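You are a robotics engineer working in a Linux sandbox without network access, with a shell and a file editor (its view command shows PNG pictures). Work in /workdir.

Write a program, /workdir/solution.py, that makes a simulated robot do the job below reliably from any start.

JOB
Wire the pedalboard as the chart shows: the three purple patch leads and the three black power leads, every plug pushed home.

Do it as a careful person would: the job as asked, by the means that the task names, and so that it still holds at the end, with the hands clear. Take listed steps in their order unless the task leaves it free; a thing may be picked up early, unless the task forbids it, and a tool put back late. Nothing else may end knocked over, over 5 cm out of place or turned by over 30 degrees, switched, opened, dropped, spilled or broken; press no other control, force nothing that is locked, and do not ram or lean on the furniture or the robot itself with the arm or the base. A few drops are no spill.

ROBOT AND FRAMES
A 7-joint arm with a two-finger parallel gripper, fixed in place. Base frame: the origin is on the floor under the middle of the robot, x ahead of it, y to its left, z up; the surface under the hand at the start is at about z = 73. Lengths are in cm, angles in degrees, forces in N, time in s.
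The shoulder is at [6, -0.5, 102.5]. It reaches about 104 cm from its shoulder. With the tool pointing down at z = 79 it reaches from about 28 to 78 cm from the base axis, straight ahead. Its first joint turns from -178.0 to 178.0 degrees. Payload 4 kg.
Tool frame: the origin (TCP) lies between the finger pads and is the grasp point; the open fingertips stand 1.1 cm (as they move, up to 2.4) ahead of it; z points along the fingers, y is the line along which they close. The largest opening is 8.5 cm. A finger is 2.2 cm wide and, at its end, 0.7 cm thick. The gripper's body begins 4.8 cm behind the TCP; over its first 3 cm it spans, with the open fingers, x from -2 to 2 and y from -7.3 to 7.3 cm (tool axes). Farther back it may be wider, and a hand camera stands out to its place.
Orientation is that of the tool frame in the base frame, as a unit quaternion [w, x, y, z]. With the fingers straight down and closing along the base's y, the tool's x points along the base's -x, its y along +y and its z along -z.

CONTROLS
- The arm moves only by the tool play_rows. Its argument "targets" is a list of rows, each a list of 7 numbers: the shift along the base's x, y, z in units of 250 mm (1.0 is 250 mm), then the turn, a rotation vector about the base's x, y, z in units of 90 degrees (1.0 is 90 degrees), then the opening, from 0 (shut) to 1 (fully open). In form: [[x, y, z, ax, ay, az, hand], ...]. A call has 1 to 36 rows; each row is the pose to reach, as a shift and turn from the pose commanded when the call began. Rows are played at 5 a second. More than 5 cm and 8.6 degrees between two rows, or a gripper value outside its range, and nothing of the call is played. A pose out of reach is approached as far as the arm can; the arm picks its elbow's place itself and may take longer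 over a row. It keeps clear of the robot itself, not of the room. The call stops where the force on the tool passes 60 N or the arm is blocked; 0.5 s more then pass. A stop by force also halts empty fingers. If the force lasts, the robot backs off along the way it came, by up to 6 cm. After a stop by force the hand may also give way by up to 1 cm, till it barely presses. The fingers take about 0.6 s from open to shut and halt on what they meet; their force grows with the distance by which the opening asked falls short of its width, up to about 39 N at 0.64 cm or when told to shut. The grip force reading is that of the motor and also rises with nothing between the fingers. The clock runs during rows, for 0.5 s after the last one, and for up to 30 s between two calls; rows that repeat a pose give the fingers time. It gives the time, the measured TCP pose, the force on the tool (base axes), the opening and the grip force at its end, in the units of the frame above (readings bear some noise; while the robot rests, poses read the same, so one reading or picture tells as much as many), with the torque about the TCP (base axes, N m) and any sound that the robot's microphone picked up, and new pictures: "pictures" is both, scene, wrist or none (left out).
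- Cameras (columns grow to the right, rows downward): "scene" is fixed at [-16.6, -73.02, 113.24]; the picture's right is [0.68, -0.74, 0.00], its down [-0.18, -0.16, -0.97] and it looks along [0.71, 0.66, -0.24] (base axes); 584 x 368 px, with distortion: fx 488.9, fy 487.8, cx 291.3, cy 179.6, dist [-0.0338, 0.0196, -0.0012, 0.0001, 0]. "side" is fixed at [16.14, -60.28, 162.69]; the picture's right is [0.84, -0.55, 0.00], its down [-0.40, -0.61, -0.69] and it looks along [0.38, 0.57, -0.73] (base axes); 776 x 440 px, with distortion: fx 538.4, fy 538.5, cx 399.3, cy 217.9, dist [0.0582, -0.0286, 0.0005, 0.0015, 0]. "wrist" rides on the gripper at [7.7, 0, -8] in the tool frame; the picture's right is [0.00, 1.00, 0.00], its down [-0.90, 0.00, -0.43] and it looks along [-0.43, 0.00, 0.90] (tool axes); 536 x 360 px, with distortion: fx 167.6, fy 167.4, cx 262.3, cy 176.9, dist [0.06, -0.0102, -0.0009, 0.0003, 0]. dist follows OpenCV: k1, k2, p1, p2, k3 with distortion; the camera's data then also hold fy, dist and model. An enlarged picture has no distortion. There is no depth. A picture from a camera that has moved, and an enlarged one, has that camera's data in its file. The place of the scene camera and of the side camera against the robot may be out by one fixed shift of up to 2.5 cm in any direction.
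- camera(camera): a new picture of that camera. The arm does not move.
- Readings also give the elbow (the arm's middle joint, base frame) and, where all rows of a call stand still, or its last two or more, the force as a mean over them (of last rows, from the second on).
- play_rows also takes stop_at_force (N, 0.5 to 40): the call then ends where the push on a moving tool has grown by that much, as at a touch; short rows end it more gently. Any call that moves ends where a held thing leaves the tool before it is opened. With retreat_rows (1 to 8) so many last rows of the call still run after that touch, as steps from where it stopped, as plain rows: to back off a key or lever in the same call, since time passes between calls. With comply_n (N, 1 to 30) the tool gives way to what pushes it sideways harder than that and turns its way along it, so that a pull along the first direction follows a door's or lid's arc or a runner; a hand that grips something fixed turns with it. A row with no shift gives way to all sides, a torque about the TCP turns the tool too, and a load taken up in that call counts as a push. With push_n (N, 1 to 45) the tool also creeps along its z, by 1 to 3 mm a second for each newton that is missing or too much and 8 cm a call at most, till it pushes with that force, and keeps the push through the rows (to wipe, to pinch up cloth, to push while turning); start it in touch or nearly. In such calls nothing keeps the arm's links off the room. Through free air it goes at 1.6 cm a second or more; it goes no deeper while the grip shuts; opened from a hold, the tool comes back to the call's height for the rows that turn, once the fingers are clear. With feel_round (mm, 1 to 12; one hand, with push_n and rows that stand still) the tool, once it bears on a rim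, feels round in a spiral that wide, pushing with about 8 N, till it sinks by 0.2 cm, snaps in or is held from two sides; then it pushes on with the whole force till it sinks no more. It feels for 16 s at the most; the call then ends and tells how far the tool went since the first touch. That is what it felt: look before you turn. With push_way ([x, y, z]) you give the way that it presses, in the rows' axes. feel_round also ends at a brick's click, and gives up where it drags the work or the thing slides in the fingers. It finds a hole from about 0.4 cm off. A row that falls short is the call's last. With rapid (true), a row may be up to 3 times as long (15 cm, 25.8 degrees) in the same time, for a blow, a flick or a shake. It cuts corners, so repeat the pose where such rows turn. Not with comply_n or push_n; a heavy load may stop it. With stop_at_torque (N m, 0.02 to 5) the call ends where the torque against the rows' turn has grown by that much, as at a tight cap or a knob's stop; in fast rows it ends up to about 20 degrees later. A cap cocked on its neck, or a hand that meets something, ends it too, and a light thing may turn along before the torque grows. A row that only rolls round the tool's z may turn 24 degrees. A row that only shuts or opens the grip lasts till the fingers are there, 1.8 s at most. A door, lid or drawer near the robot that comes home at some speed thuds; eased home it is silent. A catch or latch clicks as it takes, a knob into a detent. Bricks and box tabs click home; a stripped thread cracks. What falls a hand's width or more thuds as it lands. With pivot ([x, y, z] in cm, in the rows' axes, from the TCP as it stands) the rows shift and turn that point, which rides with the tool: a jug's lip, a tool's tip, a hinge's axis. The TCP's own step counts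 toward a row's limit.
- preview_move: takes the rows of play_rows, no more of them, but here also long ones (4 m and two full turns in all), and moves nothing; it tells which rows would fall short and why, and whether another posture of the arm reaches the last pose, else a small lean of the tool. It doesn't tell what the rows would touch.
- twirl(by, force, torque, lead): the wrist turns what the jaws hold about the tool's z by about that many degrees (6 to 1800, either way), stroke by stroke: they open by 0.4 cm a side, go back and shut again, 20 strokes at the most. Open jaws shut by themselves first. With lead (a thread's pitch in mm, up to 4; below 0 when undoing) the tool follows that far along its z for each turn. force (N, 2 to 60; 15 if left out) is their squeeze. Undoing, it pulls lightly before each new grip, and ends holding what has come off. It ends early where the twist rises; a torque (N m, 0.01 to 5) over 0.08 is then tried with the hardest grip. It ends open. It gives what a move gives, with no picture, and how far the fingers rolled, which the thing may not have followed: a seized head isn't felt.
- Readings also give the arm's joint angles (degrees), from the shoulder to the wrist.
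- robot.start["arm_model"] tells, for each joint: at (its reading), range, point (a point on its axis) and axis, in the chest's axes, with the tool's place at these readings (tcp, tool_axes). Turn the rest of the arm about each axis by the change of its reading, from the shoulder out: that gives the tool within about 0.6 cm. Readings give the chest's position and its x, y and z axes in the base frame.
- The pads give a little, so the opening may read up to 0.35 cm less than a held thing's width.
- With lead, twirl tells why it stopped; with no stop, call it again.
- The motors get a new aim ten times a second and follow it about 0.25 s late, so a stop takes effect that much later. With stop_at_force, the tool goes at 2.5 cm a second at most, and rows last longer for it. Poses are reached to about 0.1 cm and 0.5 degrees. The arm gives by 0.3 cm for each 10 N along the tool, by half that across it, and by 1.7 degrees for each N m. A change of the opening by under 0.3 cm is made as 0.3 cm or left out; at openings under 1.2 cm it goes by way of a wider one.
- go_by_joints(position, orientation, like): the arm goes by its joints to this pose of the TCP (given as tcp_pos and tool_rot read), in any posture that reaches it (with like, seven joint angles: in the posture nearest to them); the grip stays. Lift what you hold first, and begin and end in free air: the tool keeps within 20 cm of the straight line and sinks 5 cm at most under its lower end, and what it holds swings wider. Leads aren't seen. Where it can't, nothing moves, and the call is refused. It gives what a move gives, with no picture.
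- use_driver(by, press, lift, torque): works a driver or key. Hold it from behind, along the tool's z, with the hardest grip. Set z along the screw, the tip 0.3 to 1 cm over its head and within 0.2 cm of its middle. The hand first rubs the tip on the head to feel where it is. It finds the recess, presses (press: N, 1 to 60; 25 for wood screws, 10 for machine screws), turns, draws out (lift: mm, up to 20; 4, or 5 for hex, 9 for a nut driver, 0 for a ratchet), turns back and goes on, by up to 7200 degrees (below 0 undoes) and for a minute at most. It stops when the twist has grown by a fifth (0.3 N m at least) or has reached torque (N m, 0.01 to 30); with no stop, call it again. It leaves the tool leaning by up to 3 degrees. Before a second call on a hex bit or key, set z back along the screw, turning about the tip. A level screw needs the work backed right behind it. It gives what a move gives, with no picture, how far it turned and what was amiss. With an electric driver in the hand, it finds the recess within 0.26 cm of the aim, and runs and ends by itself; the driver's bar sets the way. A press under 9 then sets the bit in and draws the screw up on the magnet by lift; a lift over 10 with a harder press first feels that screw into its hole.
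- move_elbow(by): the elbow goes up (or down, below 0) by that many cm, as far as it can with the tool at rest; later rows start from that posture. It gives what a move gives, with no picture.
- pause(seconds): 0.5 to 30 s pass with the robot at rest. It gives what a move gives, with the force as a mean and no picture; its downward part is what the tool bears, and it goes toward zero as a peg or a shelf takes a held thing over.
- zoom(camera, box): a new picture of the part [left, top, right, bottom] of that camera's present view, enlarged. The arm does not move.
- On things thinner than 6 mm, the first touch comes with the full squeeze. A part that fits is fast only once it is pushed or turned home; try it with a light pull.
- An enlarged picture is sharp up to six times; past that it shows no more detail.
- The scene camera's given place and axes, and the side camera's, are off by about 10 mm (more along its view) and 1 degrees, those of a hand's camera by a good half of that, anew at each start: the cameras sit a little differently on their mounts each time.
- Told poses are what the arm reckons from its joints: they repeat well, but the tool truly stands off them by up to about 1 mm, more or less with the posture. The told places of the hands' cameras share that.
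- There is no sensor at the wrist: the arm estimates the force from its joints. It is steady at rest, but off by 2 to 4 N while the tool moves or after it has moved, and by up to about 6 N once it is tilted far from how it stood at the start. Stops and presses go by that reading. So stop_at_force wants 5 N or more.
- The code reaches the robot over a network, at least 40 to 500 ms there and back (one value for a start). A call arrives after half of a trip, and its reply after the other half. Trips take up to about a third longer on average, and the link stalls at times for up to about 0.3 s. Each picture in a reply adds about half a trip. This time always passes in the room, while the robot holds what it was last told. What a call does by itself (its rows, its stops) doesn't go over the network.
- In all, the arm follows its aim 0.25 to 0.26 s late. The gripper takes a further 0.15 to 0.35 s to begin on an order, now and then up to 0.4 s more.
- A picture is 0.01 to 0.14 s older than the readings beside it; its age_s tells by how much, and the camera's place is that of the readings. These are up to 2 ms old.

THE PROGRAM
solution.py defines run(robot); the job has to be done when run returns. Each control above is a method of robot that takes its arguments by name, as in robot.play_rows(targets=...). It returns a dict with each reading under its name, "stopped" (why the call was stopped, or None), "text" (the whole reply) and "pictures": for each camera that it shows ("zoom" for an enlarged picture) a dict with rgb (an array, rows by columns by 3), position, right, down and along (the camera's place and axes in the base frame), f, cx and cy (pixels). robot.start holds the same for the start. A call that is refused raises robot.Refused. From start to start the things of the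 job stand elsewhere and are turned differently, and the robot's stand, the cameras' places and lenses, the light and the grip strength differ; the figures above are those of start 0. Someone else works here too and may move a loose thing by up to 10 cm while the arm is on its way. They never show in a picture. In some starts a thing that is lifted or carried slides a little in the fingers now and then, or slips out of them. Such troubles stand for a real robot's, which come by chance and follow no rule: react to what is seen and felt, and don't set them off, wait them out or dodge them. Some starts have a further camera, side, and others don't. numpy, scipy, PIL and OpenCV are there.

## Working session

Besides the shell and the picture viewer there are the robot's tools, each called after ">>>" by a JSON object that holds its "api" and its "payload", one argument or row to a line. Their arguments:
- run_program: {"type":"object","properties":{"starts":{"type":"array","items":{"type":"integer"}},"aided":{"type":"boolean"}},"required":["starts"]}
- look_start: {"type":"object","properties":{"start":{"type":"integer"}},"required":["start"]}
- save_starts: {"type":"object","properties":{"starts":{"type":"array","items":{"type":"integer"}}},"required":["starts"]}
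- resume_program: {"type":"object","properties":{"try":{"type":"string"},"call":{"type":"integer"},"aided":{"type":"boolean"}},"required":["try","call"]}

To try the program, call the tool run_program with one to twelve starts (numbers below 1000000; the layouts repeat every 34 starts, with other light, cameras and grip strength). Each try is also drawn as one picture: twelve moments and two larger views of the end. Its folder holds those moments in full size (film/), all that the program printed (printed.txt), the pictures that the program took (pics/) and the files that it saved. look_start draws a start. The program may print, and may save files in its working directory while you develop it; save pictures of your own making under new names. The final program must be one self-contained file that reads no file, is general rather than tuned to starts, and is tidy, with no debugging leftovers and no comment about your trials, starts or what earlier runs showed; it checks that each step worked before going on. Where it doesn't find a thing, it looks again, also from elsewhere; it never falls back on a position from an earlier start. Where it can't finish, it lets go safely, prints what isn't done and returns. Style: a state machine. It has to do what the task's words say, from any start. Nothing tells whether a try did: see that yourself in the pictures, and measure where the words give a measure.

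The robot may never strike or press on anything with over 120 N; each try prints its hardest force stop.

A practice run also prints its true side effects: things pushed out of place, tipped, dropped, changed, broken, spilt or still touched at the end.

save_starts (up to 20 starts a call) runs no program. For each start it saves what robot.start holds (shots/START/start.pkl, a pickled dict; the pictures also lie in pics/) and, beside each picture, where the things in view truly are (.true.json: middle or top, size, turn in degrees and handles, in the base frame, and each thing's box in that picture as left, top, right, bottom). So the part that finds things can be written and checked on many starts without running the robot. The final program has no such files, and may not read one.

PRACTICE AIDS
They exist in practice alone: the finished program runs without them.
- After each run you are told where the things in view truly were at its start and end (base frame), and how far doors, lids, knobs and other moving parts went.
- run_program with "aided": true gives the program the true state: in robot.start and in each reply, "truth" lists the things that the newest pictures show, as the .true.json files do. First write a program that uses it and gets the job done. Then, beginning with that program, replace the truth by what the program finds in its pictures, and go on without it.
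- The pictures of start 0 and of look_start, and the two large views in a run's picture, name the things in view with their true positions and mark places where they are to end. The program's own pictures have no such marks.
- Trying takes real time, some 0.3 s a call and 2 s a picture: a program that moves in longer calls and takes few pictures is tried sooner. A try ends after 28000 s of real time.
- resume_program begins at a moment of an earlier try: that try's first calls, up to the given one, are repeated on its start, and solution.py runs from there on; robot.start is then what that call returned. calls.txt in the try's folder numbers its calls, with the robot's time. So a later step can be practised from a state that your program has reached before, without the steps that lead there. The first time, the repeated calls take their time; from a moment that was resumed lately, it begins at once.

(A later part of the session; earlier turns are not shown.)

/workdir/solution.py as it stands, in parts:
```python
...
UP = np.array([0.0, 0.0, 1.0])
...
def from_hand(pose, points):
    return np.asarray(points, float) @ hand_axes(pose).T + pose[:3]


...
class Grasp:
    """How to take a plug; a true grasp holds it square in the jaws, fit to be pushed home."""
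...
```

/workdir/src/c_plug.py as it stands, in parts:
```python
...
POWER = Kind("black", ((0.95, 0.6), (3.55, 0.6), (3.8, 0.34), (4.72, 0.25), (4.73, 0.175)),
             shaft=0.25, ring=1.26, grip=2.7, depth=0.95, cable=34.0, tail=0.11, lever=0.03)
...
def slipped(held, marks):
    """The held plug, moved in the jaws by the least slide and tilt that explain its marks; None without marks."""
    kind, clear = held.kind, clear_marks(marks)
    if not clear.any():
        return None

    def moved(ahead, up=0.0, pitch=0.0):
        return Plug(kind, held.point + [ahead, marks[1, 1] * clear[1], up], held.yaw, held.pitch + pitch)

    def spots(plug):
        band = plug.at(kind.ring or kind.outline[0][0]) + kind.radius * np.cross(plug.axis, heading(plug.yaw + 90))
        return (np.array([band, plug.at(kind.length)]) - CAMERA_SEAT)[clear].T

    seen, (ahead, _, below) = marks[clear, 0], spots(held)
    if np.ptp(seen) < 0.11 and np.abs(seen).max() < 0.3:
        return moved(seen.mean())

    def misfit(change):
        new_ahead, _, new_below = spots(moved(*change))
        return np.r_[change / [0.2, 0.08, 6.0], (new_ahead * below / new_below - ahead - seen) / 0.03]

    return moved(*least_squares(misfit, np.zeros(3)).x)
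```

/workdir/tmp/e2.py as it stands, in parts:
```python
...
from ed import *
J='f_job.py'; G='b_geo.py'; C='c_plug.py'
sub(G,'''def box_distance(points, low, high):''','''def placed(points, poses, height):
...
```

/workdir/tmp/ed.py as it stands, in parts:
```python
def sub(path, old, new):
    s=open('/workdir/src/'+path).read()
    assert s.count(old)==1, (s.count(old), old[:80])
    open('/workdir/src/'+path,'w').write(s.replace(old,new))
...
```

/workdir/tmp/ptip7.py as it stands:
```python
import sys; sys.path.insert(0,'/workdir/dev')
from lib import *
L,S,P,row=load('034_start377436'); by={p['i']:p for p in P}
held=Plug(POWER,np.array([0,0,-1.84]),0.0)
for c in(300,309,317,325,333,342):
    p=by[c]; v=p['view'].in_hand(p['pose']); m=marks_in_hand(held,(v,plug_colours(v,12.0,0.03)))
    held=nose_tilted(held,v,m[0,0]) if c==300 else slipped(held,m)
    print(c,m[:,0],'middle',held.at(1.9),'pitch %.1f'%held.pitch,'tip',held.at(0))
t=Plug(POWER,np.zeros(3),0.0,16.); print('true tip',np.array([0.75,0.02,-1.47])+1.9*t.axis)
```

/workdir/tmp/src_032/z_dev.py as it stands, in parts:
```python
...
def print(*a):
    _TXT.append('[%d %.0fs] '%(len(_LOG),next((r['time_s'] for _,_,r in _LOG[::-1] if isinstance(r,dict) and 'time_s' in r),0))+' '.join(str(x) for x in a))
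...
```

```bash
cd /workdir/tmp && python3 - <<'E'
from ed import *
sub('c_plug.py','if np.ptp(seen) < 0.11 and np.abs(seen).max() < 0.3:','if held.pitch == 0 and np.ptp(seen) < 0.11 and np.abs(seen).max() < 0.3:')
E
python3 ptip7.py | head -3; cat > inject_tilt.py <<'E'

_plan=plan_grasp; _rng=np.random.default_rng(); _n=[0]
def plan_grasp(plug,sights,arm,bench,skip=0):
    g=_plan(plug,sights,arm,bench,skip)
    if g is not None and g.true and plug.pitch==0 and _rng.random()<0.85:
        k=plug.kind; d=_rng.uniform(-8,11) if k is POWER else _rng.uniform(-4.5,3)
        pose=g.pose.copy(); pose[4]-=d; lift=1.1*abs(math.sin(math.radians(d)))
        point=g.held.point-lift*UP*0.8; pose[:3]=0; pose[:3]=from_hand(g.pose,g.held.point)-from_hand(pose,point)
        rise=((k.depth if d<0 else k.outline[1][0])-k.grip)*math.sin(math.radians(d))
        print('   INJECT %.1f z %.2f'%(d,point[2]))
        g=Grasp(pose,g.opening,dataclasses.replace(g.held,point=point-rise*UP),True)
    return g
E
cd /workdir && ./build.sh && cat tmp/inject_tilt.py >> solution.py
```

```text
300 [0.37 0.07] middle [ 0.79  0.   -1.61] pitch 8.1 tip [ 2.67  0.   -1.34]
309 [0.09 0.  ] middle [ 0.82  0.05 -1.55] pitch 11.3 tip [ 2.69  0.05 -1.17]
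317 [ 0.07 -0.02] middle [ 0.83  0.07 -1.48] pitch 14.8 tip [ 2.66  0.07 -0.99]
1676 solution.py
```

>>> {"api": "run_program", "payload": {
  "starts": [377436,357034,224421,428441,459044,34],
  "aided": true
}}

```text
start 377436: the program ran to its end; ended at 668 s after 400 calls; force stops 0; side effects: none; picture: runs/040_start377436/film.png
truly, at the start (base frame, cm): purple patch lead middle [66.4, 33.3, 73.3]; purple jack plug middle [72.3, 24.1, 73.6], turned -159.0 degrees; purple jack plug middle [68.4, 22.5, 73.6], turned -159.0 degrees; purple patch lead middle [44.2, 21.2, 74.5]; purple jack plug middle [55.0, 23.4, 74.8], turned -90.0 degrees; purple jack plug middle [55.0, 19.2, 74.8], turned -90.0 degrees; purple patch lead middle [34.2, 6.7, 74.5]; purple jack plug middle [36.3, -4.1, 74.8], turned 180.0 degrees; purple jack plug middle [32.1, -4.1, 74.8], turned -180.0 degrees; black power lead middle [34.3, -31.4, 74.5]; black power plug middle [32.1, -20.2, 74.8], turned 0.0 degrees; black power plug middle [36.3, -20.2, 74.8], turned 0.0 degrees; black power lead middle [77.7, -42.1, 73.3]; black power plug middle [71.0, -32.9, 73.6], turned 25.0 degrees; black power plug middle [74.8, -31.1, 73.6], turned 25.0 degrees; black power lead middle [45.1, -44.8, 74.5]
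truly, at the end (base frame, cm): purple patch lead middle [37.2, 7.0, 76.4]; purple jack plug middle [47.5, 9.7, 78.5], turned -90.0 degrees; purple jack plug middle [47.6, 4.8, 78.5], turned -90.0 degrees; purple patch lead middle [37.0, -25.0, 76.7]; purple jack plug middle [47.6, -23.1, 78.5], turned -90.0 degrees; purple jack plug middle [47.5, -27.5, 78.5], turned -90.0 degrees; purple patch lead middle [37.9, -9.2, 76.4]; purple jack plug middle [47.5, -1.4, 78.5], turned -90.0 degrees; purple jack plug middle [47.5, -16.9, 78.5], turned -90.0 degrees; black power lead middle [36.4, -12.9, 76.4]; black power plug middle [46.9, -6.1, 78.5], turned -89.0 degrees; black power plug middle [46.9, -20.0, 78.5], turned -90.0 degrees; black power lead middle [37.8, -5.9, 77.0]; black power plug middle [46.9, -12.2, 78.5], turned 89.0 degrees; black power plug middle [46.9, 1.7, 78.5], turned 92.0 degrees; black power lead middle [37.3, -19.9, 76.6]
[401 668s] All six leads are plugged in.

start 357034: the program ran to its end; ended at 807 s after 423 calls; force stops 0; side effects: none; picture: runs/040_start357034/film.png
truly, at the start (base frame, cm): purple patch lead middle [74.1, 40.4, 73.3]; purple jack plug middle [70.8, 29.9, 73.6], turned 151.0 degrees; purple jack plug middle [67.1, 31.9, 73.6], turned 151.0 degrees; purple patch lead middle [44.2, 37.0, 74.5]; purple jack plug middle [55.1, 38.9, 74.8], turned -91.0 degrees; purple jack plug middle [55.0, 34.7, 74.8], turned -91.0 degrees; purple patch lead middle [33.8, 22.8, 74.5]; purple jack plug middle [35.7, 12.0, 74.8], turned 179.0 degrees; purple jack plug middle [31.5, 12.0, 74.8], turned 179.0 degrees; black power lead middle [33.0, -15.3, 74.5]; black power plug middle [31.1, -4.1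, 74.8], turned -1.0 degrees; black power plug middle [35.3, -4.2, 74.8], turned -1.0 degrees; black power lead middle [68.6, -38.9, 73.3]; black power plug middle [71.4, -27.8, 73.6], turned -25.0 degrees; black power plug middle [75.2, -29.6, 73.6], turned -25.0 degrees; black power lead middle [43.5, -29.0, 74.5]
truly, at the end (base frame, cm): purple patch lead middle [36.8, 23.2, 76.4]; purple jack plug middle [47.3, 25.5, 78.5], turned -92.0 degrees; purple jack plug middle [47.1, 20.6, 78.5], turned -92.0 degrees; purple patch lead middle [35.9, -9.1, 76.7]; purple jack plug middle [46.5, -7.4, 78.5], turned -92.0 degrees; purple jack plug middle [46.3, -11.8, 78.5], turned -91.0 degrees; purple patch lead middle [37.2, 6.8, 76.4]; purple jack plug middle [47.0, 14.4, 78.5], turned -91.0 degrees; purple jack plug middle [46.7, -1.2, 78.5], turned -92.0 degrees; black power lead middle [35.5, 3.1, 76.4]; black power plug middle [46.2, 9.7, 78.5], turned -91.0 degrees; black power plug middle [45.9, -4.3, 78.5], turned -92.0 degrees; black power lead middle [37.1, 10.2, 77.0]; black power plug middle [46.1, 3.5, 78.5], turned -91.0 degrees; black power plug middle [46.4, 17.5, 78.5], turned 89.0 degrees; black power lead middle [36.3, -3.8, 76.6]
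[424 807s] All six leads are plugged in.

start 224421: the program ran to its end; ended at 1209 s after 706 calls; force stops 0; side effects: none; picture: runs/040_start224421/film.png
truly, at the start (base frame, cm): purple patch lead middle [31.5, 80.6, 73.3]; purple jack plug middle [42.2, 78.2, 73.6], turned -114.0 degrees; purple jack plug middle [40.6, 74.3, 73.6], turned -114.0 degrees; purple patch lead middle [24.9, 56.3, 74.5]; purple jack plug middle [30.8, 65.6, 74.8], turned -43.0 degrees; purple jack plug middle [33.8, 62.7, 74.8], turned -43.0 degrees; purple patch lead middle [28.5, 39.1, 74.5]; purple jack plug middle [37.9, 33.2, 74.8], turned -133.0 degrees; purple jack plug middle [35.0, 30.1, 74.8], turned -133.0 degrees; black power lead middle [56.3, 12.9, 74.5]; black power plug middle [46.7, 19.1, 74.8], turned 47.0 degrees; black power plug middle [49.6, 22.1, 74.8], turned 47.0 degrees; black power lead middle [93.2, 26.5, 73.3]; black power plug middle [82.5, 30.5, 73.6], turned 59.0 degrees; black power plug middle [84.7, 34.1, 73.6], turned 59.0 degrees; black power lead middle [73.5, 11.6, 74.5]
truly, at the end (base frame, cm): purple patch lead middle [31.1, 41.7, 76.5]; purple jack plug middle [36.2, 51.2, 78.5], turned -42.0 degrees; purple jack plug middle [39.9, 47.9, 78.5], turned -43.0 degrees; purple patch lead middle [55.2, 19.8, 76.5]; purple jack plug middle [60.5, 29.0, 78.5], turned -43.0 degrees; purple jack plug middle [63.8, 26.1, 78.5], turned -43.0 degrees; purple patch lead middle [43.7, 31.4, 76.4]; purple jack plug middle [44.4, 43.7, 78.5], turned -42.0 degrees; purple jack plug middle [55.9, 33.2, 78.5], turned -43.0 degrees; black power lead middle [45.0, 28.0, 76.6]; black power plug middle [47.4, 40.0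, 78.5], turned -42.0 degrees; black power plug middle [57.7, 30.6, 78.5], turned -43.0 degrees; black power lead middle [41.1, 33.5, 77.2]; black power plug middle [52.0, 35.9, 78.5], turned -41.0 degrees; black power plug middle [41.7, 45.3, 78.5], turned 140.0 degrees; black power lead middle [51.1, 24.0, 76.4]
[707 1209s] All six leads are plugged in.

start 428441: the program ran to its end; ended at 665 s after 402 calls; force stops 0; side effects: none; picture: runs/040_start428441/film.png
truly, at the start (base frame, cm): purple patch lead middle [73.6, 42.9, 73.3]; purple jack plug middle [74.9, 31.9, 73.6], turned 176.0 degrees; purple jack plug middle [70.7, 32.3, 73.6], turned 176.0 degrees; purple patch lead middle [44.1, 33.8, 74.5]; purple jack plug middle [55.0, 35.9, 74.8], turned -90.0 degrees; purple jack plug middle [54.9, 31.7, 74.8], turned -90.0 degrees; purple patch lead middle [34.0, 19.4, 74.5]; purple jack plug middle [36.1, 8.6, 74.8], turned 180.0 degrees; purple jack plug middle [31.9, 8.6, 74.8], turned 180.0 degrees; black power lead middle [33.9, -18.8, 74.5]; black power plug middle [31.8, -7.5, 74.8], turned 0.0 degrees; black power plug middle [36.0, -7.6, 74.8], turned 0.0 degrees; black power lead middle [69.8, -36.7, 73.3]; black power plug middle [67.1, -25.6, 73.6], turned 3.0 degrees; black power plug middle [71.3, -25.4, 73.6], turned 3.0 degrees; black power lead middle [44.6, -32.2, 74.5]
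truly, at the end (base frame, cm): purple patch lead middle [37.0, 19.9, 76.5]; purple jack plug middle [47.5, 22.3, 78.5], turned -90.0 degrees; purple jack plug middle [47.3, 17.4, 78.5], turned -90.0 degrees; purple patch lead middle [36.7, -12.6, 76.8]; purple jack plug middle [47.2, -10.6, 78.5], turned -90.0 degrees; purple jack plug middle [47.3, -15.0, 78.5], turned -90.0 degrees; purple patch lead middle [37.7, 3.4, 76.4]; purple jack plug middle [47.4, 11.2, 78.5], turned -90.0 degrees; purple jack plug middle [47.2, -4.4, 78.5], turned -91.0 degrees; black power lead middle [36.1, -0.3, 76.4]; black power plug middle [46.7, 6.5, 78.5], turned -90.0 degrees; black power plug middle [46.6, -7.5, 78.5], turned -91.0 degrees; black power lead middle [37.5, 7.6, 76.8]; black power plug middle [46.6, 0.3, 78.5], turned -90.0 degrees; black power plug middle [46.7, 14.3, 78.5], turned -90.0 degrees; black power lead middle [37.0, -7.2, 76.6]
[403 665s] All six leads are plugged in.

start 459044: the program ran to its end; ended at 753 s after 419 calls; force stops 0; side effects: none; picture: runs/040_start459044/film.png
truly, at the start (base frame, cm): purple patch lead middle [64.9, 39.3, 73.3]; purple jack plug middle [67.5, 28.6, 73.6], turned -177.0 degrees; purple jack plug middle [63.3, 28.4, 73.6], turned -177.0 degrees; purple patch lead middle [42.6, 30.6, 74.5]; purple jack plug middle [53.4, 32.7, 74.8], turned -90.0 degrees; purple jack plug middle [53.4, 28.5, 74.8], turned -90.0 degrees; purple patch lead middle [32.5, 16.2, 74.5]; purple jack plug middle [34.6, 5.4, 74.8], turned 180.0 degrees; purple jack plug middle [30.4, 5.4, 74.8], turned 180.0 degrees; black power lead middle [32.4, -21.9, 74.5]; black power plug middle [30.3, -10.7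, 74.8], turned 0.0 degrees; black power plug middle [34.5, -10.7, 74.8], turned 0.0 degrees; black power lead middle [68.4, -38.5, 73.3]; black power plug middle [65.7, -27.4, 73.6], turned 3.0 degrees; black power plug middle [69.9, -27.2, 73.6], turned 3.0 degrees; black power lead middle [43.2, -35.4, 74.5]
truly, at the end (base frame, cm): purple patch lead middle [35.5, 16.5, 76.4]; purple jack plug middle [46.0, 19.2, 78.5], turned -90.0 degrees; purple jack plug middle [45.9, 14.3, 78.5], turned -90.0 degrees; purple patch lead middle [35.3, -15.7, 76.7]; purple jack plug middle [45.8, -13.7, 78.5], turned -90.0 degrees; purple jack plug middle [45.7, -18.1, 78.5], turned -90.0 degrees; purple patch lead middle [36.3, 0.3, 76.4]; purple jack plug middle [46.0, 8.1, 78.5], turned -90.0 degrees; purple jack plug middle [45.9, -7.5, 78.5], turned -91.0 degrees; black power lead middle [34.7, -3.4, 76.3]; black power plug middle [45.2, 3.4, 78.5], turned -90.0 degrees; black power plug middle [45.2, -10.6, 78.5], turned -91.0 degrees; black power lead middle [36.2, 4.7, 77.0]; black power plug middle [45.2, -2.8, 78.5], turned 89.0 degrees; black power plug middle [45.2, 11.1, 78.5], turned -90.0 degrees; black power lead middle [35.6, -10.4, 76.6]
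[420 753s] All six leads are plugged in.

start 34: the program ran to its end; ended at 853 s after 458 calls; force stops 0; side effects: none; picture: runs/040_start34/film.png
truly, at the start (base frame, cm): purple patch lead middle [74.1, 40.4, 73.3]; purple jack plug middle [70.8, 29.9, 73.6], turned 151.0 degrees; purple jack plug middle [67.1, 31.9, 73.6], turned 151.0 degrees; purple patch lead middle [44.2, 37.0, 74.5]; purple jack plug middle [55.1, 38.9, 74.8], turned -91.0 degrees; purple jack plug middle [55.0, 34.7, 74.8], turned -91.0 degrees; purple patch lead middle [33.8, 22.8, 74.5]; purple jack plug middle [35.7, 12.0, 74.8], turned 179.0 degrees; purple jack plug middle [31.5, 12.0, 74.8], turned 179.0 degrees; black power lead middle [33.0, -15.3, 74.5]; black power plug middle [31.1, -4.1, 74.8], turned -1.0 degrees; black power plug middle [35.3, -4.2, 74.8], turned -1.0 degrees; black power lead middle [68.6, -38.9, 73.3]; black power plug middle [71.4, -27.8, 73.6], turned -25.0 degrees; black power plug middle [75.2, -29.6, 73.6], turned -25.0 degrees; black power lead middle [43.5, -29.0, 74.5]
truly, at the end (base frame, cm): purple patch lead middle [36.9, 23.1, 76.5]; purple jack plug middle [47.3, 25.5, 78.5], turned -91.0 degrees; purple jack plug middle [47.2, 20.6, 78.5], turned -91.0 degrees; purple patch lead middle [36.0, -9.1, 76.8]; purple jack plug middle [46.6, -7.4, 78.5], turned -92.0 degrees; purple jack plug middle [46.5, -11.8, 78.5], turned -91.0 degrees; purple patch lead middle [37.3, 6.7, 76.4]; purple jack plug middle [47.0, 14.4, 78.5], turned -91.0 degrees; purple jack plug middle [46.7, -1.2, 78.5], turned -92.0 degrees; black power lead middle [35.6, 3.1, 76.3]; black power plug middle [46.3, 9.7, 78.5],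 turned -91.0 degrees; black power plug middle [45.9, -4.3, 78.5], turned -92.0 degrees; black power lead middle [37.1, 10.8, 76.6]; black power plug middle [46.1, 3.5, 78.5], turned -92.0 degrees; black power plug middle [46.4, 17.5, 78.5], turned -91.0 degrees; black power lead middle [36.4, -3.8, 76.6]
[459 853s] All six leads are plugged in.
```

```bash
cd /workdir && ls && cat build.sh && wc -l src/*.py && cat tmp/o.sh && ls tries 2>/dev/null | tail -5
```

```text
__pycache__
build.sh
dev
pics
runs
shots
solution.py
src
start0
tmp
#!/bin/bash
cd /workdir
if [ "$1" = final ]; then cat src/[a-y]_*.py | grep -v '^ *say(' > solution.py; else cat src/[a-y]_*.py src/z_dev.py > solution.py; fi
python3 -m py_compile solution.py && wc -l solution.py
   46 src/a_head.py
  299 src/b_geo.py
  253 src/c_plug.py
  158 src/d_arm.py
  206 src/e_bench.py
  680 src/f_job.py
   34 src/z_dev.py
 1676 total
#!/bin/bash
python3 /workdir/tmp/odd.py "$@" | sed 's/c[0-9]* in hand[^|]*|* *//g; s/c[0-9]* !![^|]*|* *//g; s/c[0-9]* gripped[^|]*|* *//g; s/c[0-9]* grasp False[^|]*| *c[0-9]* put down[^|]*|* *//g; s/ short [^|]*//g; s/ back [0-9]*//g' | cut -c1-700
```

```bash
cd /workdir && diff -r tmp/src_032 src | head -300
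```

```text
diff -r tmp/src_032/c_plug.py src/c_plug.py
8c8,9
<     yellow ring; grip: place at which it is held; depth: how far it goes into a socket; cable: the lead's length.
---
>     yellow ring; grip: place at which it is held; depth: how far it goes into a socket; cable: the lead's length;
>     seen through the jaws, its rear end seems longer by tail, and its tip moves by lever for each degree of tilt.
16a18,19
>     tail: float
>     lever: float
28c31
<             shaft=0.31, ring=None, grip=4.9, depth=3.0, cable=28.0)
---
>             shaft=0.31, ring=None, grip=4.9, depth=3.0, cable=28.0, tail=0.02, lever=0.09)
30,31c33
<              shaft=0.25, ring=1.26, grip=2.7, depth=0.95, cable=34.0)
< TIP_SHIFT_PER_DEGREE = 0.09
---
>              shaft=0.25, ring=1.26, grip=2.7, depth=0.95, cable=34.0, tail=0.11, lever=0.03)
198c200,201
<     return np.array([front, mark("rear", front[0] + np.arange(-0.8, 0.8, 0.02), np.arange(-0.3, 0.31, 0.02))])
---
>     rear = mark("rear", front[0] + np.arange(-0.8, 0.8, 0.02), np.arange(-0.3, 0.31, 0.02))
>     return np.array([front, np.add(rear, [held.kind.tail, 0.0, 0.0])])
202,205c205,208
<     """A jack plug just gripped so far ahead, tilted as its metal tip shows: a stiff cable can prop its rear up."""
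<     image = np.sqrt(cv2.GaussianBlur(view.rgb.astype(np.float32), (0, 0), 1.0))
<     shifts = np.arange(-0.9, 0.5, 0.02)
<     centres = held.at(0.12) + np.outer(ahead + shifts, held.axis)[:, None]
---
>     """A plug just gripped so far ahead, tilted as its metal tip shows: a stiff cable can prop either end up."""
>     kind, image = held.kind, np.sqrt(cv2.GaussianBlur(view.rgb.astype(np.float32), (0, 0), 1.0))
>     pitches = np.arange(-9.0, 0.55 / kind.lever, 0.2)
>     centres = held.at(0.13) + np.outer(ahead + kind.lever * pitches, held.axis)[:, None]
209c212,213
<         inner, outer = (np.mean([view.sample(image, centres + radius * rays) for radius in band], 0) for band in bands)
---
>         inner, outer = (np.mean([view.sample(image, centres + (kind.shaft + gap) * rays) for gap in band], 0)
>                         for band in bands)
212,213c216,217
<     edge = contrast((0.2, 0.25), (0.35, 0.4)) - 1.5 * contrast((0.4, 0.45), (0.65, 0.8))
<     if edge.max() < 0.8:
---
>     edge = contrast((-0.11, -0.06), (0.04, 0.09)) - 1.5 * contrast((0.09, 0.14), (0.34, 0.49))
>     if edge.max() < 0.8 or edge.max() in edge[[0, -1]]:
215,216c219,220
<     pitch = np.average(shifts, 0, np.maximum(edge - 0.85 * edge.max(), 0)) / TIP_SHIFT_PER_DEGREE
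<     if not 1.3 < abs(pitch) < 9:
---
>     pitch = np.average(pitches, 0, np.maximum(edge - 0.85 * edge.max(), 0))
>     if abs(pitch) * kind.lever < 0.12:
218c222,223
<     rise = (JACK.depth - JACK.grip) * math.sin(math.radians(pitch))
---
>     resting = kind.depth if pitch < 0 else kind.outline[1][0]
>     rise = (resting - kind.grip) * math.sin(math.radians(pitch))
231,244d235
<     spots = [held.at(kind.ring or kind.outline[0][0]) + kind.radius * UP, held.at(kind.length)]
<     effects = []
<     for spot in spots:
<         (ahead, _, up), (arm_ahead, _, arm_up) = spot - CAMERA_SEAT, spot - held.point
<         effects.append([1.0, -ahead / up, math.radians(-ahead / up * arm_ahead - arm_up)])
<     effects, seen = np.array(effects)[clear], marks[clear, 0]
<     if clear.all() and abs(seen[1] - seen[0]) > 0.11 or np.abs(seen).max() > 0.3:
<         spread = np.diag([0.3, 0.2, 4.0]) ** 2
<         noise = 0.04 ** 2 * np.eye(len(seen))
<         change = spread @ effects.T @ np.linalg.solve(effects @ spread @ effects.T + noise, seen)
<     else:
<         change = [seen.mean(), 0.0, 0.0]
<     sideways = marks[1, 1] if clear[1] else 0.0
<     return Plug(kind, held.point + [change[0], sideways, change[1]], held.yaw, held.pitch + change[2])
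245a237,252
>     def moved(ahead, up=0.0, pitch=0.0):
>         return Plug(kind, held.point + [ahead, marks[1, 1] * clear[1], up], held.yaw, held.pitch + pitch)
> 
>     def spots(plug):
>         band = plug.at(kind.ring or kind.outline[0][0]) + kind.radius * np.cross(plug.axis, heading(plug.yaw + 90))
>         return (np.array([band, plug.at(kind.length)]) - CAMERA_SEAT)[clear].T
> 
>     seen, (ahead, _, below) = marks[clear, 0], spots(held)
>     if held.pitch == 0 and np.ptp(seen) < 0.11 and np.abs(seen).max() < 0.3:
>         return moved(seen.mean())
> 
>     def misfit(change):
>         new_ahead, _, new_below = spots(moved(*change))
>         return np.r_[change / [0.2, 0.08, 6.0], (new_ahead * below / new_below - ahead - seen) / 0.03]
> 
>     return moved(*least_squares(misfit, np.zeros(3)).x)
diff -r tmp/src_032/f_job.py src/f_job.py
35a36
> MOST_SHOVE = 0.5
65d65
<         self.mark_gaps = {JACK: [], POWER: []}
195c195
<         """Whether the plug just gripped lies in the jaws as planned; notes its tilt and how its marks appear."""
---
>         """Whether the plug just gripped lies in the jaws as planned; notes its tilt."""
197,198c197
<         gap = marks[1, 0] - marks[0, 0]
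<         if self.held.kind is JACK and clear_marks(marks)[0]:
---
>         if clear_marks(marks)[0]:
200,202c199
<         say("   gripped %.2f d%.2f y%.2f (%.1f %.1f)" % (marks[0, 0], gap, marks[1, 1], *marks[:, 2]), self.arm.width, "TILT %.1f" % self.held.pitch if self.held.pitch else "")
<         if clear_marks(marks).all() and abs(gap) < 0.25 and self.plug.pitch == self.held.pitch == 0:
<             self.mark_gaps[self.held.kind].append(gap)
---
>         say("   gripped %.2f d%.2f y%.2f (%.1f %.1f)" % (marks[0, 0], marks[1, 0] - marks[0, 0], marks[1, 1], *marks[:, 2]), self.arm.width, "TILT %.1f" % self.held.pitch if self.held.pitch else "")
536d532
<         marks[1, 0] -= np.median(self.mark_gaps[self.held.kind] or 0.0)
541a538
>         say("   HELD %.2f %.2f %.2f %.1f" % (*held.point, held.pitch))
546c543
<         arm, depths, notch = self.arm, {}, 0
---
>         arm, depths, notch, places = self.arm, {}, 0, []
547a545,547
>             places.append(self.row.origin)
>             if np.linalg.norm(places[-1] - places[0]) > MOST_SHOVE:
>                 break
561c561
<         """Feel the plug in, then push harder and rock it till it snaps home; gives whether it did, and how deep."""
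---
>         """Feel the plug in, then push harder till it snaps home; gives whether it did, and how deep it went."""
582c582
<         for _ in range(4):
---
>         for _ in range(4 if kind is JACK else 0):
595c595
<         """Push on a plug that sticks at that pose and depth while rocking it about the socket's mouth."""
---
>         """Push on a jack plug that sticks at that pose and depth while rocking it about the socket's mouth."""
```

```bash
cd /workdir && tmp/o.sh 040; ls runs | tail -5; cat src/z_dev.py; cat tmp/inject_tilt.py
```

```text
== 040_start34 c49 INJECT 2.8 z -1.78 | c64 HELD 0.04 -0.04 -1.84 0.0 | c78 INJECT 2.1 z -1.77 | c91 HELD 0.10 -0.10 -1.78 1.7 | c104 INJECT -2.7 z -1.88 | c119 HELD 0.38 -0.06 -1.97 1.5 | c132 INJECT -0.6 z -1.85 | c145 HELD 0.14 -0.02 -1.85 0.0 | c158 INJECT 0.3 z -1.85 | c173 HELD 0.14 -0.08 -1.91 0.0 | c187 INJECT 9.9 z -1.99 | c200 HELD 0.10 -0.08 -2.12 10.5 | c214 INJECT -0.6 z -1.75 | c230 HELD 0.05 -0.06 -1.80 0.0 | c243 INJECT -0.2 z -1.74 | c256 HELD -0.09 -0.06 -1.77 0.0 | c294 INJECT 8.8 z -1.98 | c310 HELD 0.42 -0.10 -1.97 16.6 | c312 put down [-10. 10. 1.] 0 | c325 INJECT -7.7 z -1.96 | c340 HELD -0.02 -0.06 -1.98 -7.3 | c353 INJECT -3.9 z -1.90 | c366 HELD 0.33 -0.04 -2.01 -2.
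== 040_start224421 c49 INJECT 1.7 z -1.77 | c64 HELD 0.05 -0.04 -1.79 0.0 | c77 INJECT 0.4 z -1.75 | c90 HELD 0.12 -0.04 -1.79 0.0 | c102 INJECT 8.7 z -1.97 | c117 HELD 0.21 -0.06 -2.08 11.0 | c130 INJECT -5.4 z -1.92 | c143 HELD 0.12 0.02 -2.12 0.0 | c147 MISS PHASER 9V | c151 HELD 0.16 0.04 -2.12 0.0 | c155 MISS PHASER 9V | c159 HELD 0.16 -0.00 -2.12 0.0 | c163 press 0.77 19 8 | c164 MISS PHASER 9V | c168 HELD 0.09 0.03 -2.12 0.0 | c173 MISS PHASER 9V | c177 HELD 0.11 0.05 -2.12 0.0 | c177 NO SOCKET | c179 put down [ -9. -14. 1.] 0 | c186 follow 1.00 [ 0.35 -0.1 ] 0.45 | c192 INJECT 4.5 z -1.91 | c205 HELD 0.13 0.00 -1.96 6.4 | c217 POWER 12V plug [ 7.6 -33.6 0.6] 0 free 0.20 -0 score 0.66
== 040_start357034 c64 HELD -0.02 0.02 -1.70 0.0 | c77 INJECT 2.1 z -1.77 | c90 HELD 0.06 -0.02 -1.74 2.0 | c103 INJECT 8.6 z -1.97 | c118 HELD 0.11 0.04 -1.97 7.6 | c131 INJECT -1.9 z -1.87 | c144 HELD 0.15 0.02 -1.89 3.2 | c172 HELD 0.07 0.02 -1.89 0.0 | c185 INJECT 4.9 z -1.91 | c198 HELD 0.07 0.04 -1.92 4.2 | c227 HELD 0.07 0.03 -1.77 0.0 | c240 INJECT -4.4 z -1.81 | c253 HELD -0.04 0.02 -1.79 -4.3 | c290 INJECT 5.3 z -1.92 | c306 HELD 0.19 0.00 -1.76 12.4 | c332 HELD 0.05 0.00 -1.81 0.0 | c369 INJECT -2.0 z -1.77 | c384 HELD -0.06 0.02 -1.75 -1.3 | c410 HELD 0.03 -0.01 -1.78 0.0
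== 040_start377436 c49 INJECT 2.1 z -1.77 | c64 HELD 0.06 0.05 -1.75 3.4 | c77 INJECT 0.8 z -1.75 | c90 HELD -0.05 0.04 -1.81 0.0 | c118 HELD -0.14 0.06 -1.84 0.0 | c131 INJECT 4.6 z -1.91 | c144 HELD 0.07 0.06 -1.94 4.5 | c157 INJECT 7.5 z -1.96 | c172 HELD 0.05 0.08 -2.01 8.4 | c185 INJECT 5.0 z -1.92 | c198 HELD 0.12 0.06 -1.96 4.3 | c211 INJECT -3.5 z -1.79 | c227 HELD 0.04 0.04 -1.84 4.6 | c240 INJECT 2.9 z -1.78 | c253 HELD 0.06 0.08 -1.81 2.1 | c306 HELD 0.13 0.02 -1.82 6.3 | c332 HELD -0.08 0.04 -1.83 0.0 | c361 HELD 0.18 0.04 -1.77 4.1 | c375 INJECT -3.1 z -1.79 | c388 HELD -0.11 0.05 -1.80 -3.6
== 040_start428441 c49 INJECT 0.8 z -1.75 | c64 HELD 0.04 -0.04 -1.83 0.0 | c77 INJECT -1.3 z -1.76 | c90 HELD 0.10 -0.08 -1.78 0.0 | c103 INJECT 6.3 z -1.94 | c118 HELD 0.37 -0.06 -1.99 7.6 | c144 HELD -0.02 -0.05 -1.90 0.0 | c157 INJECT 5.4 z -1.92 | c172 HELD 0.19 -0.02 -1.97 5.0 | c185 INJECT -7.5 z -1.95 | c198 HELD 0.02 -0.04 -1.96 -7.4 | c211 INJECT 2.8 z -1.78 | c227 HELD 0.00 -0.06 -1.80 3.5 | c252 HELD 0.00 -0.09 -1.78 0.0 | c268 INJECT 7.1 z -1.95 | c284 HELD 0.15 -0.08 -1.98 9.2 | c297 INJECT 10.7 z -2.00 | c310 HELD 0.30 -0.07 -2.06 10.8 | c348 INJECT 0.2 z -1.74 | c363 HELD -0.04 -0.06 -1.76 0.0 | c376 INJECT 0.5 z -1.75 | c389 HELD 0.06 -0.06 -1.75 1.0
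== 040_start459044 c49 INJECT -2.0 z -1.77 | c64 HELD 0.12 -0.02 -1.83 0.0 | c67 MISS PHASER IN | c71 HELD 0.12 0.02 -1.83 0.0 | c86 INJECT -1.5 z -1.76 | c99 HELD 0.13 0.00 -1.85 0.0 | c102 press 2.20 20 6 | c103 rock 2.78 | c104 rock 3.25 snap | c114 INJECT 0.6 z -1.85 | c129 HELD 0.11 -0.06 -1.85 0.0 | c142 INJECT 0.2 z -1.84 | c155 HELD 0.04 -0.00 -1.82 0.0 | c168 INJECT 7.2 z -1.95 | c183 HELD 0.04 -0.00 -2.09 8.2 | c209 HELD 0.10 0.04 -1.87 0.0 | c238 HELD -0.04 -0.01 -1.75 0.0 | c250 INJECT 1.5 z -1.76 | c263 HELD -0.06 0.00 -1.78 0.0 | c278 INJECT 4.5 z -1.91 | c294 HELD 0.30 0.00 -2.00 4.8 | c294 NO SOCKET | c296 put down [-12. 8. 1.] 0 | c309 BOOST 18V plug [-12.2 7.9 0.6] -3 free 
040_start34
040_start357034
040_start377436
040_start428441
040_start459044


# DEV recorder
import pickle as _pk, builtins as _bi, traceback as _tb
_LIMIT=1600; _LOG=[]; _TXT=[]
def print(*a):
    _TXT.append('[%d %.0fs] '%(len(_LOG),next((r['time_s'] for _,_,r in _LOG[::-1] if isinstance(r,dict) and 'time_s' in r),0))+' '.join(str(x) for x in a))
say=print
class _Rec:
    def __init__(s,r): s._r=r; s.start=r.start; s.Refused=r.Refused; _LOG.append(('start',{},r.start))
    def __getattr__(s,n):
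        def call(**k):
            try: rep=getattr(s._r,n)(**k)
            except s.Refused as e:
                _LOG.append((n,k,str(e))); print('REFUSED',n,e); raise
            _LOG.append((n,k,rep))
            if rep.get('time_s',0)>_LIMIT: raise RuntimeError('dev time limit')
            if n=='play_rows' and (rep['stopped'] and 'as much as was asked' not in rep['stopped'] or 'out of reach' in rep['text']):
                print('!!',rep['stopped'],[l for l in rep['text'].split('\n') if 'out of reach' in l],rep['joint angles'])
            if rep.get('heard') and rep['heard']!='snap': print('heard',rep['heard'])
            return rep
        return call
def run(robot):
    r=_Rec(robot); job=None
    try:
        job=Job(r); job.run()
    except Exception: print(_tb.format_exc())
    finally:
        if job is not None and job.bench is not None:
            _pk.dump(dict(origin=job.row.origin,yaw=job.row.yaw,fix=job.fix,sides=job.bench.sides,chart=(job.bench.chart.origin,job.bench.chart.yaw)),open('state.pkl','wb'))
        for _,_,rep in _LOG:
            if isinstance(rep,dict):
                for p in rep.get('pictures',{}).values(): p['jpg']=cv2.imencode('.jpg',p.pop('rgb')[:,:,::-1],[cv2.IMWRITE_JPEG_QUALITY,97,cv2.IMWRITE_JPEG_SAMPLING_FACTOR,cv2.IMWRITE_JPEG_SAMPLING_FACTOR_444])[1]
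        _pk.dump(_LOG,open('log.pkl','wb')); open('notes.txt','w').write('\n'.join(_TXT)+'\n'); _bi.print(_TXT[-1][-300:])

_plan=plan_grasp; _rng=np.random.default_rng(); _n=[0]
def plan_grasp(plug,sights,arm,bench,skip=0):
    g=_plan(plug,sights,arm,bench,skip)
    if g is not None and g.true and plug.pitch==0 and _rng.random()<0.85:
        k=plug.kind; d=_rng.uniform(-8,11) if k is POWER else _rng.uniform(-4.5,3)
        pose=g.pose.copy(); pose[4]-=d; lift=1.1*abs(math.sin(math.radians(d)))
        point=g.held.point-lift*UP*0.8; pose[:3]=0; pose[:3]=from_hand(g.pose,g.held.point)-from_hand(pose,point)
        rise=((k.depth if d<0 else k.outline[1][0])-k.grip)*math.sin(math.radians(d))
        print('   INJECT %.1f z %.2f'%(d,point[2]))
        g=Grasp(pose,g.opening,dataclasses.replace(g.held,point=point-rise*UP),True)
    return g
```

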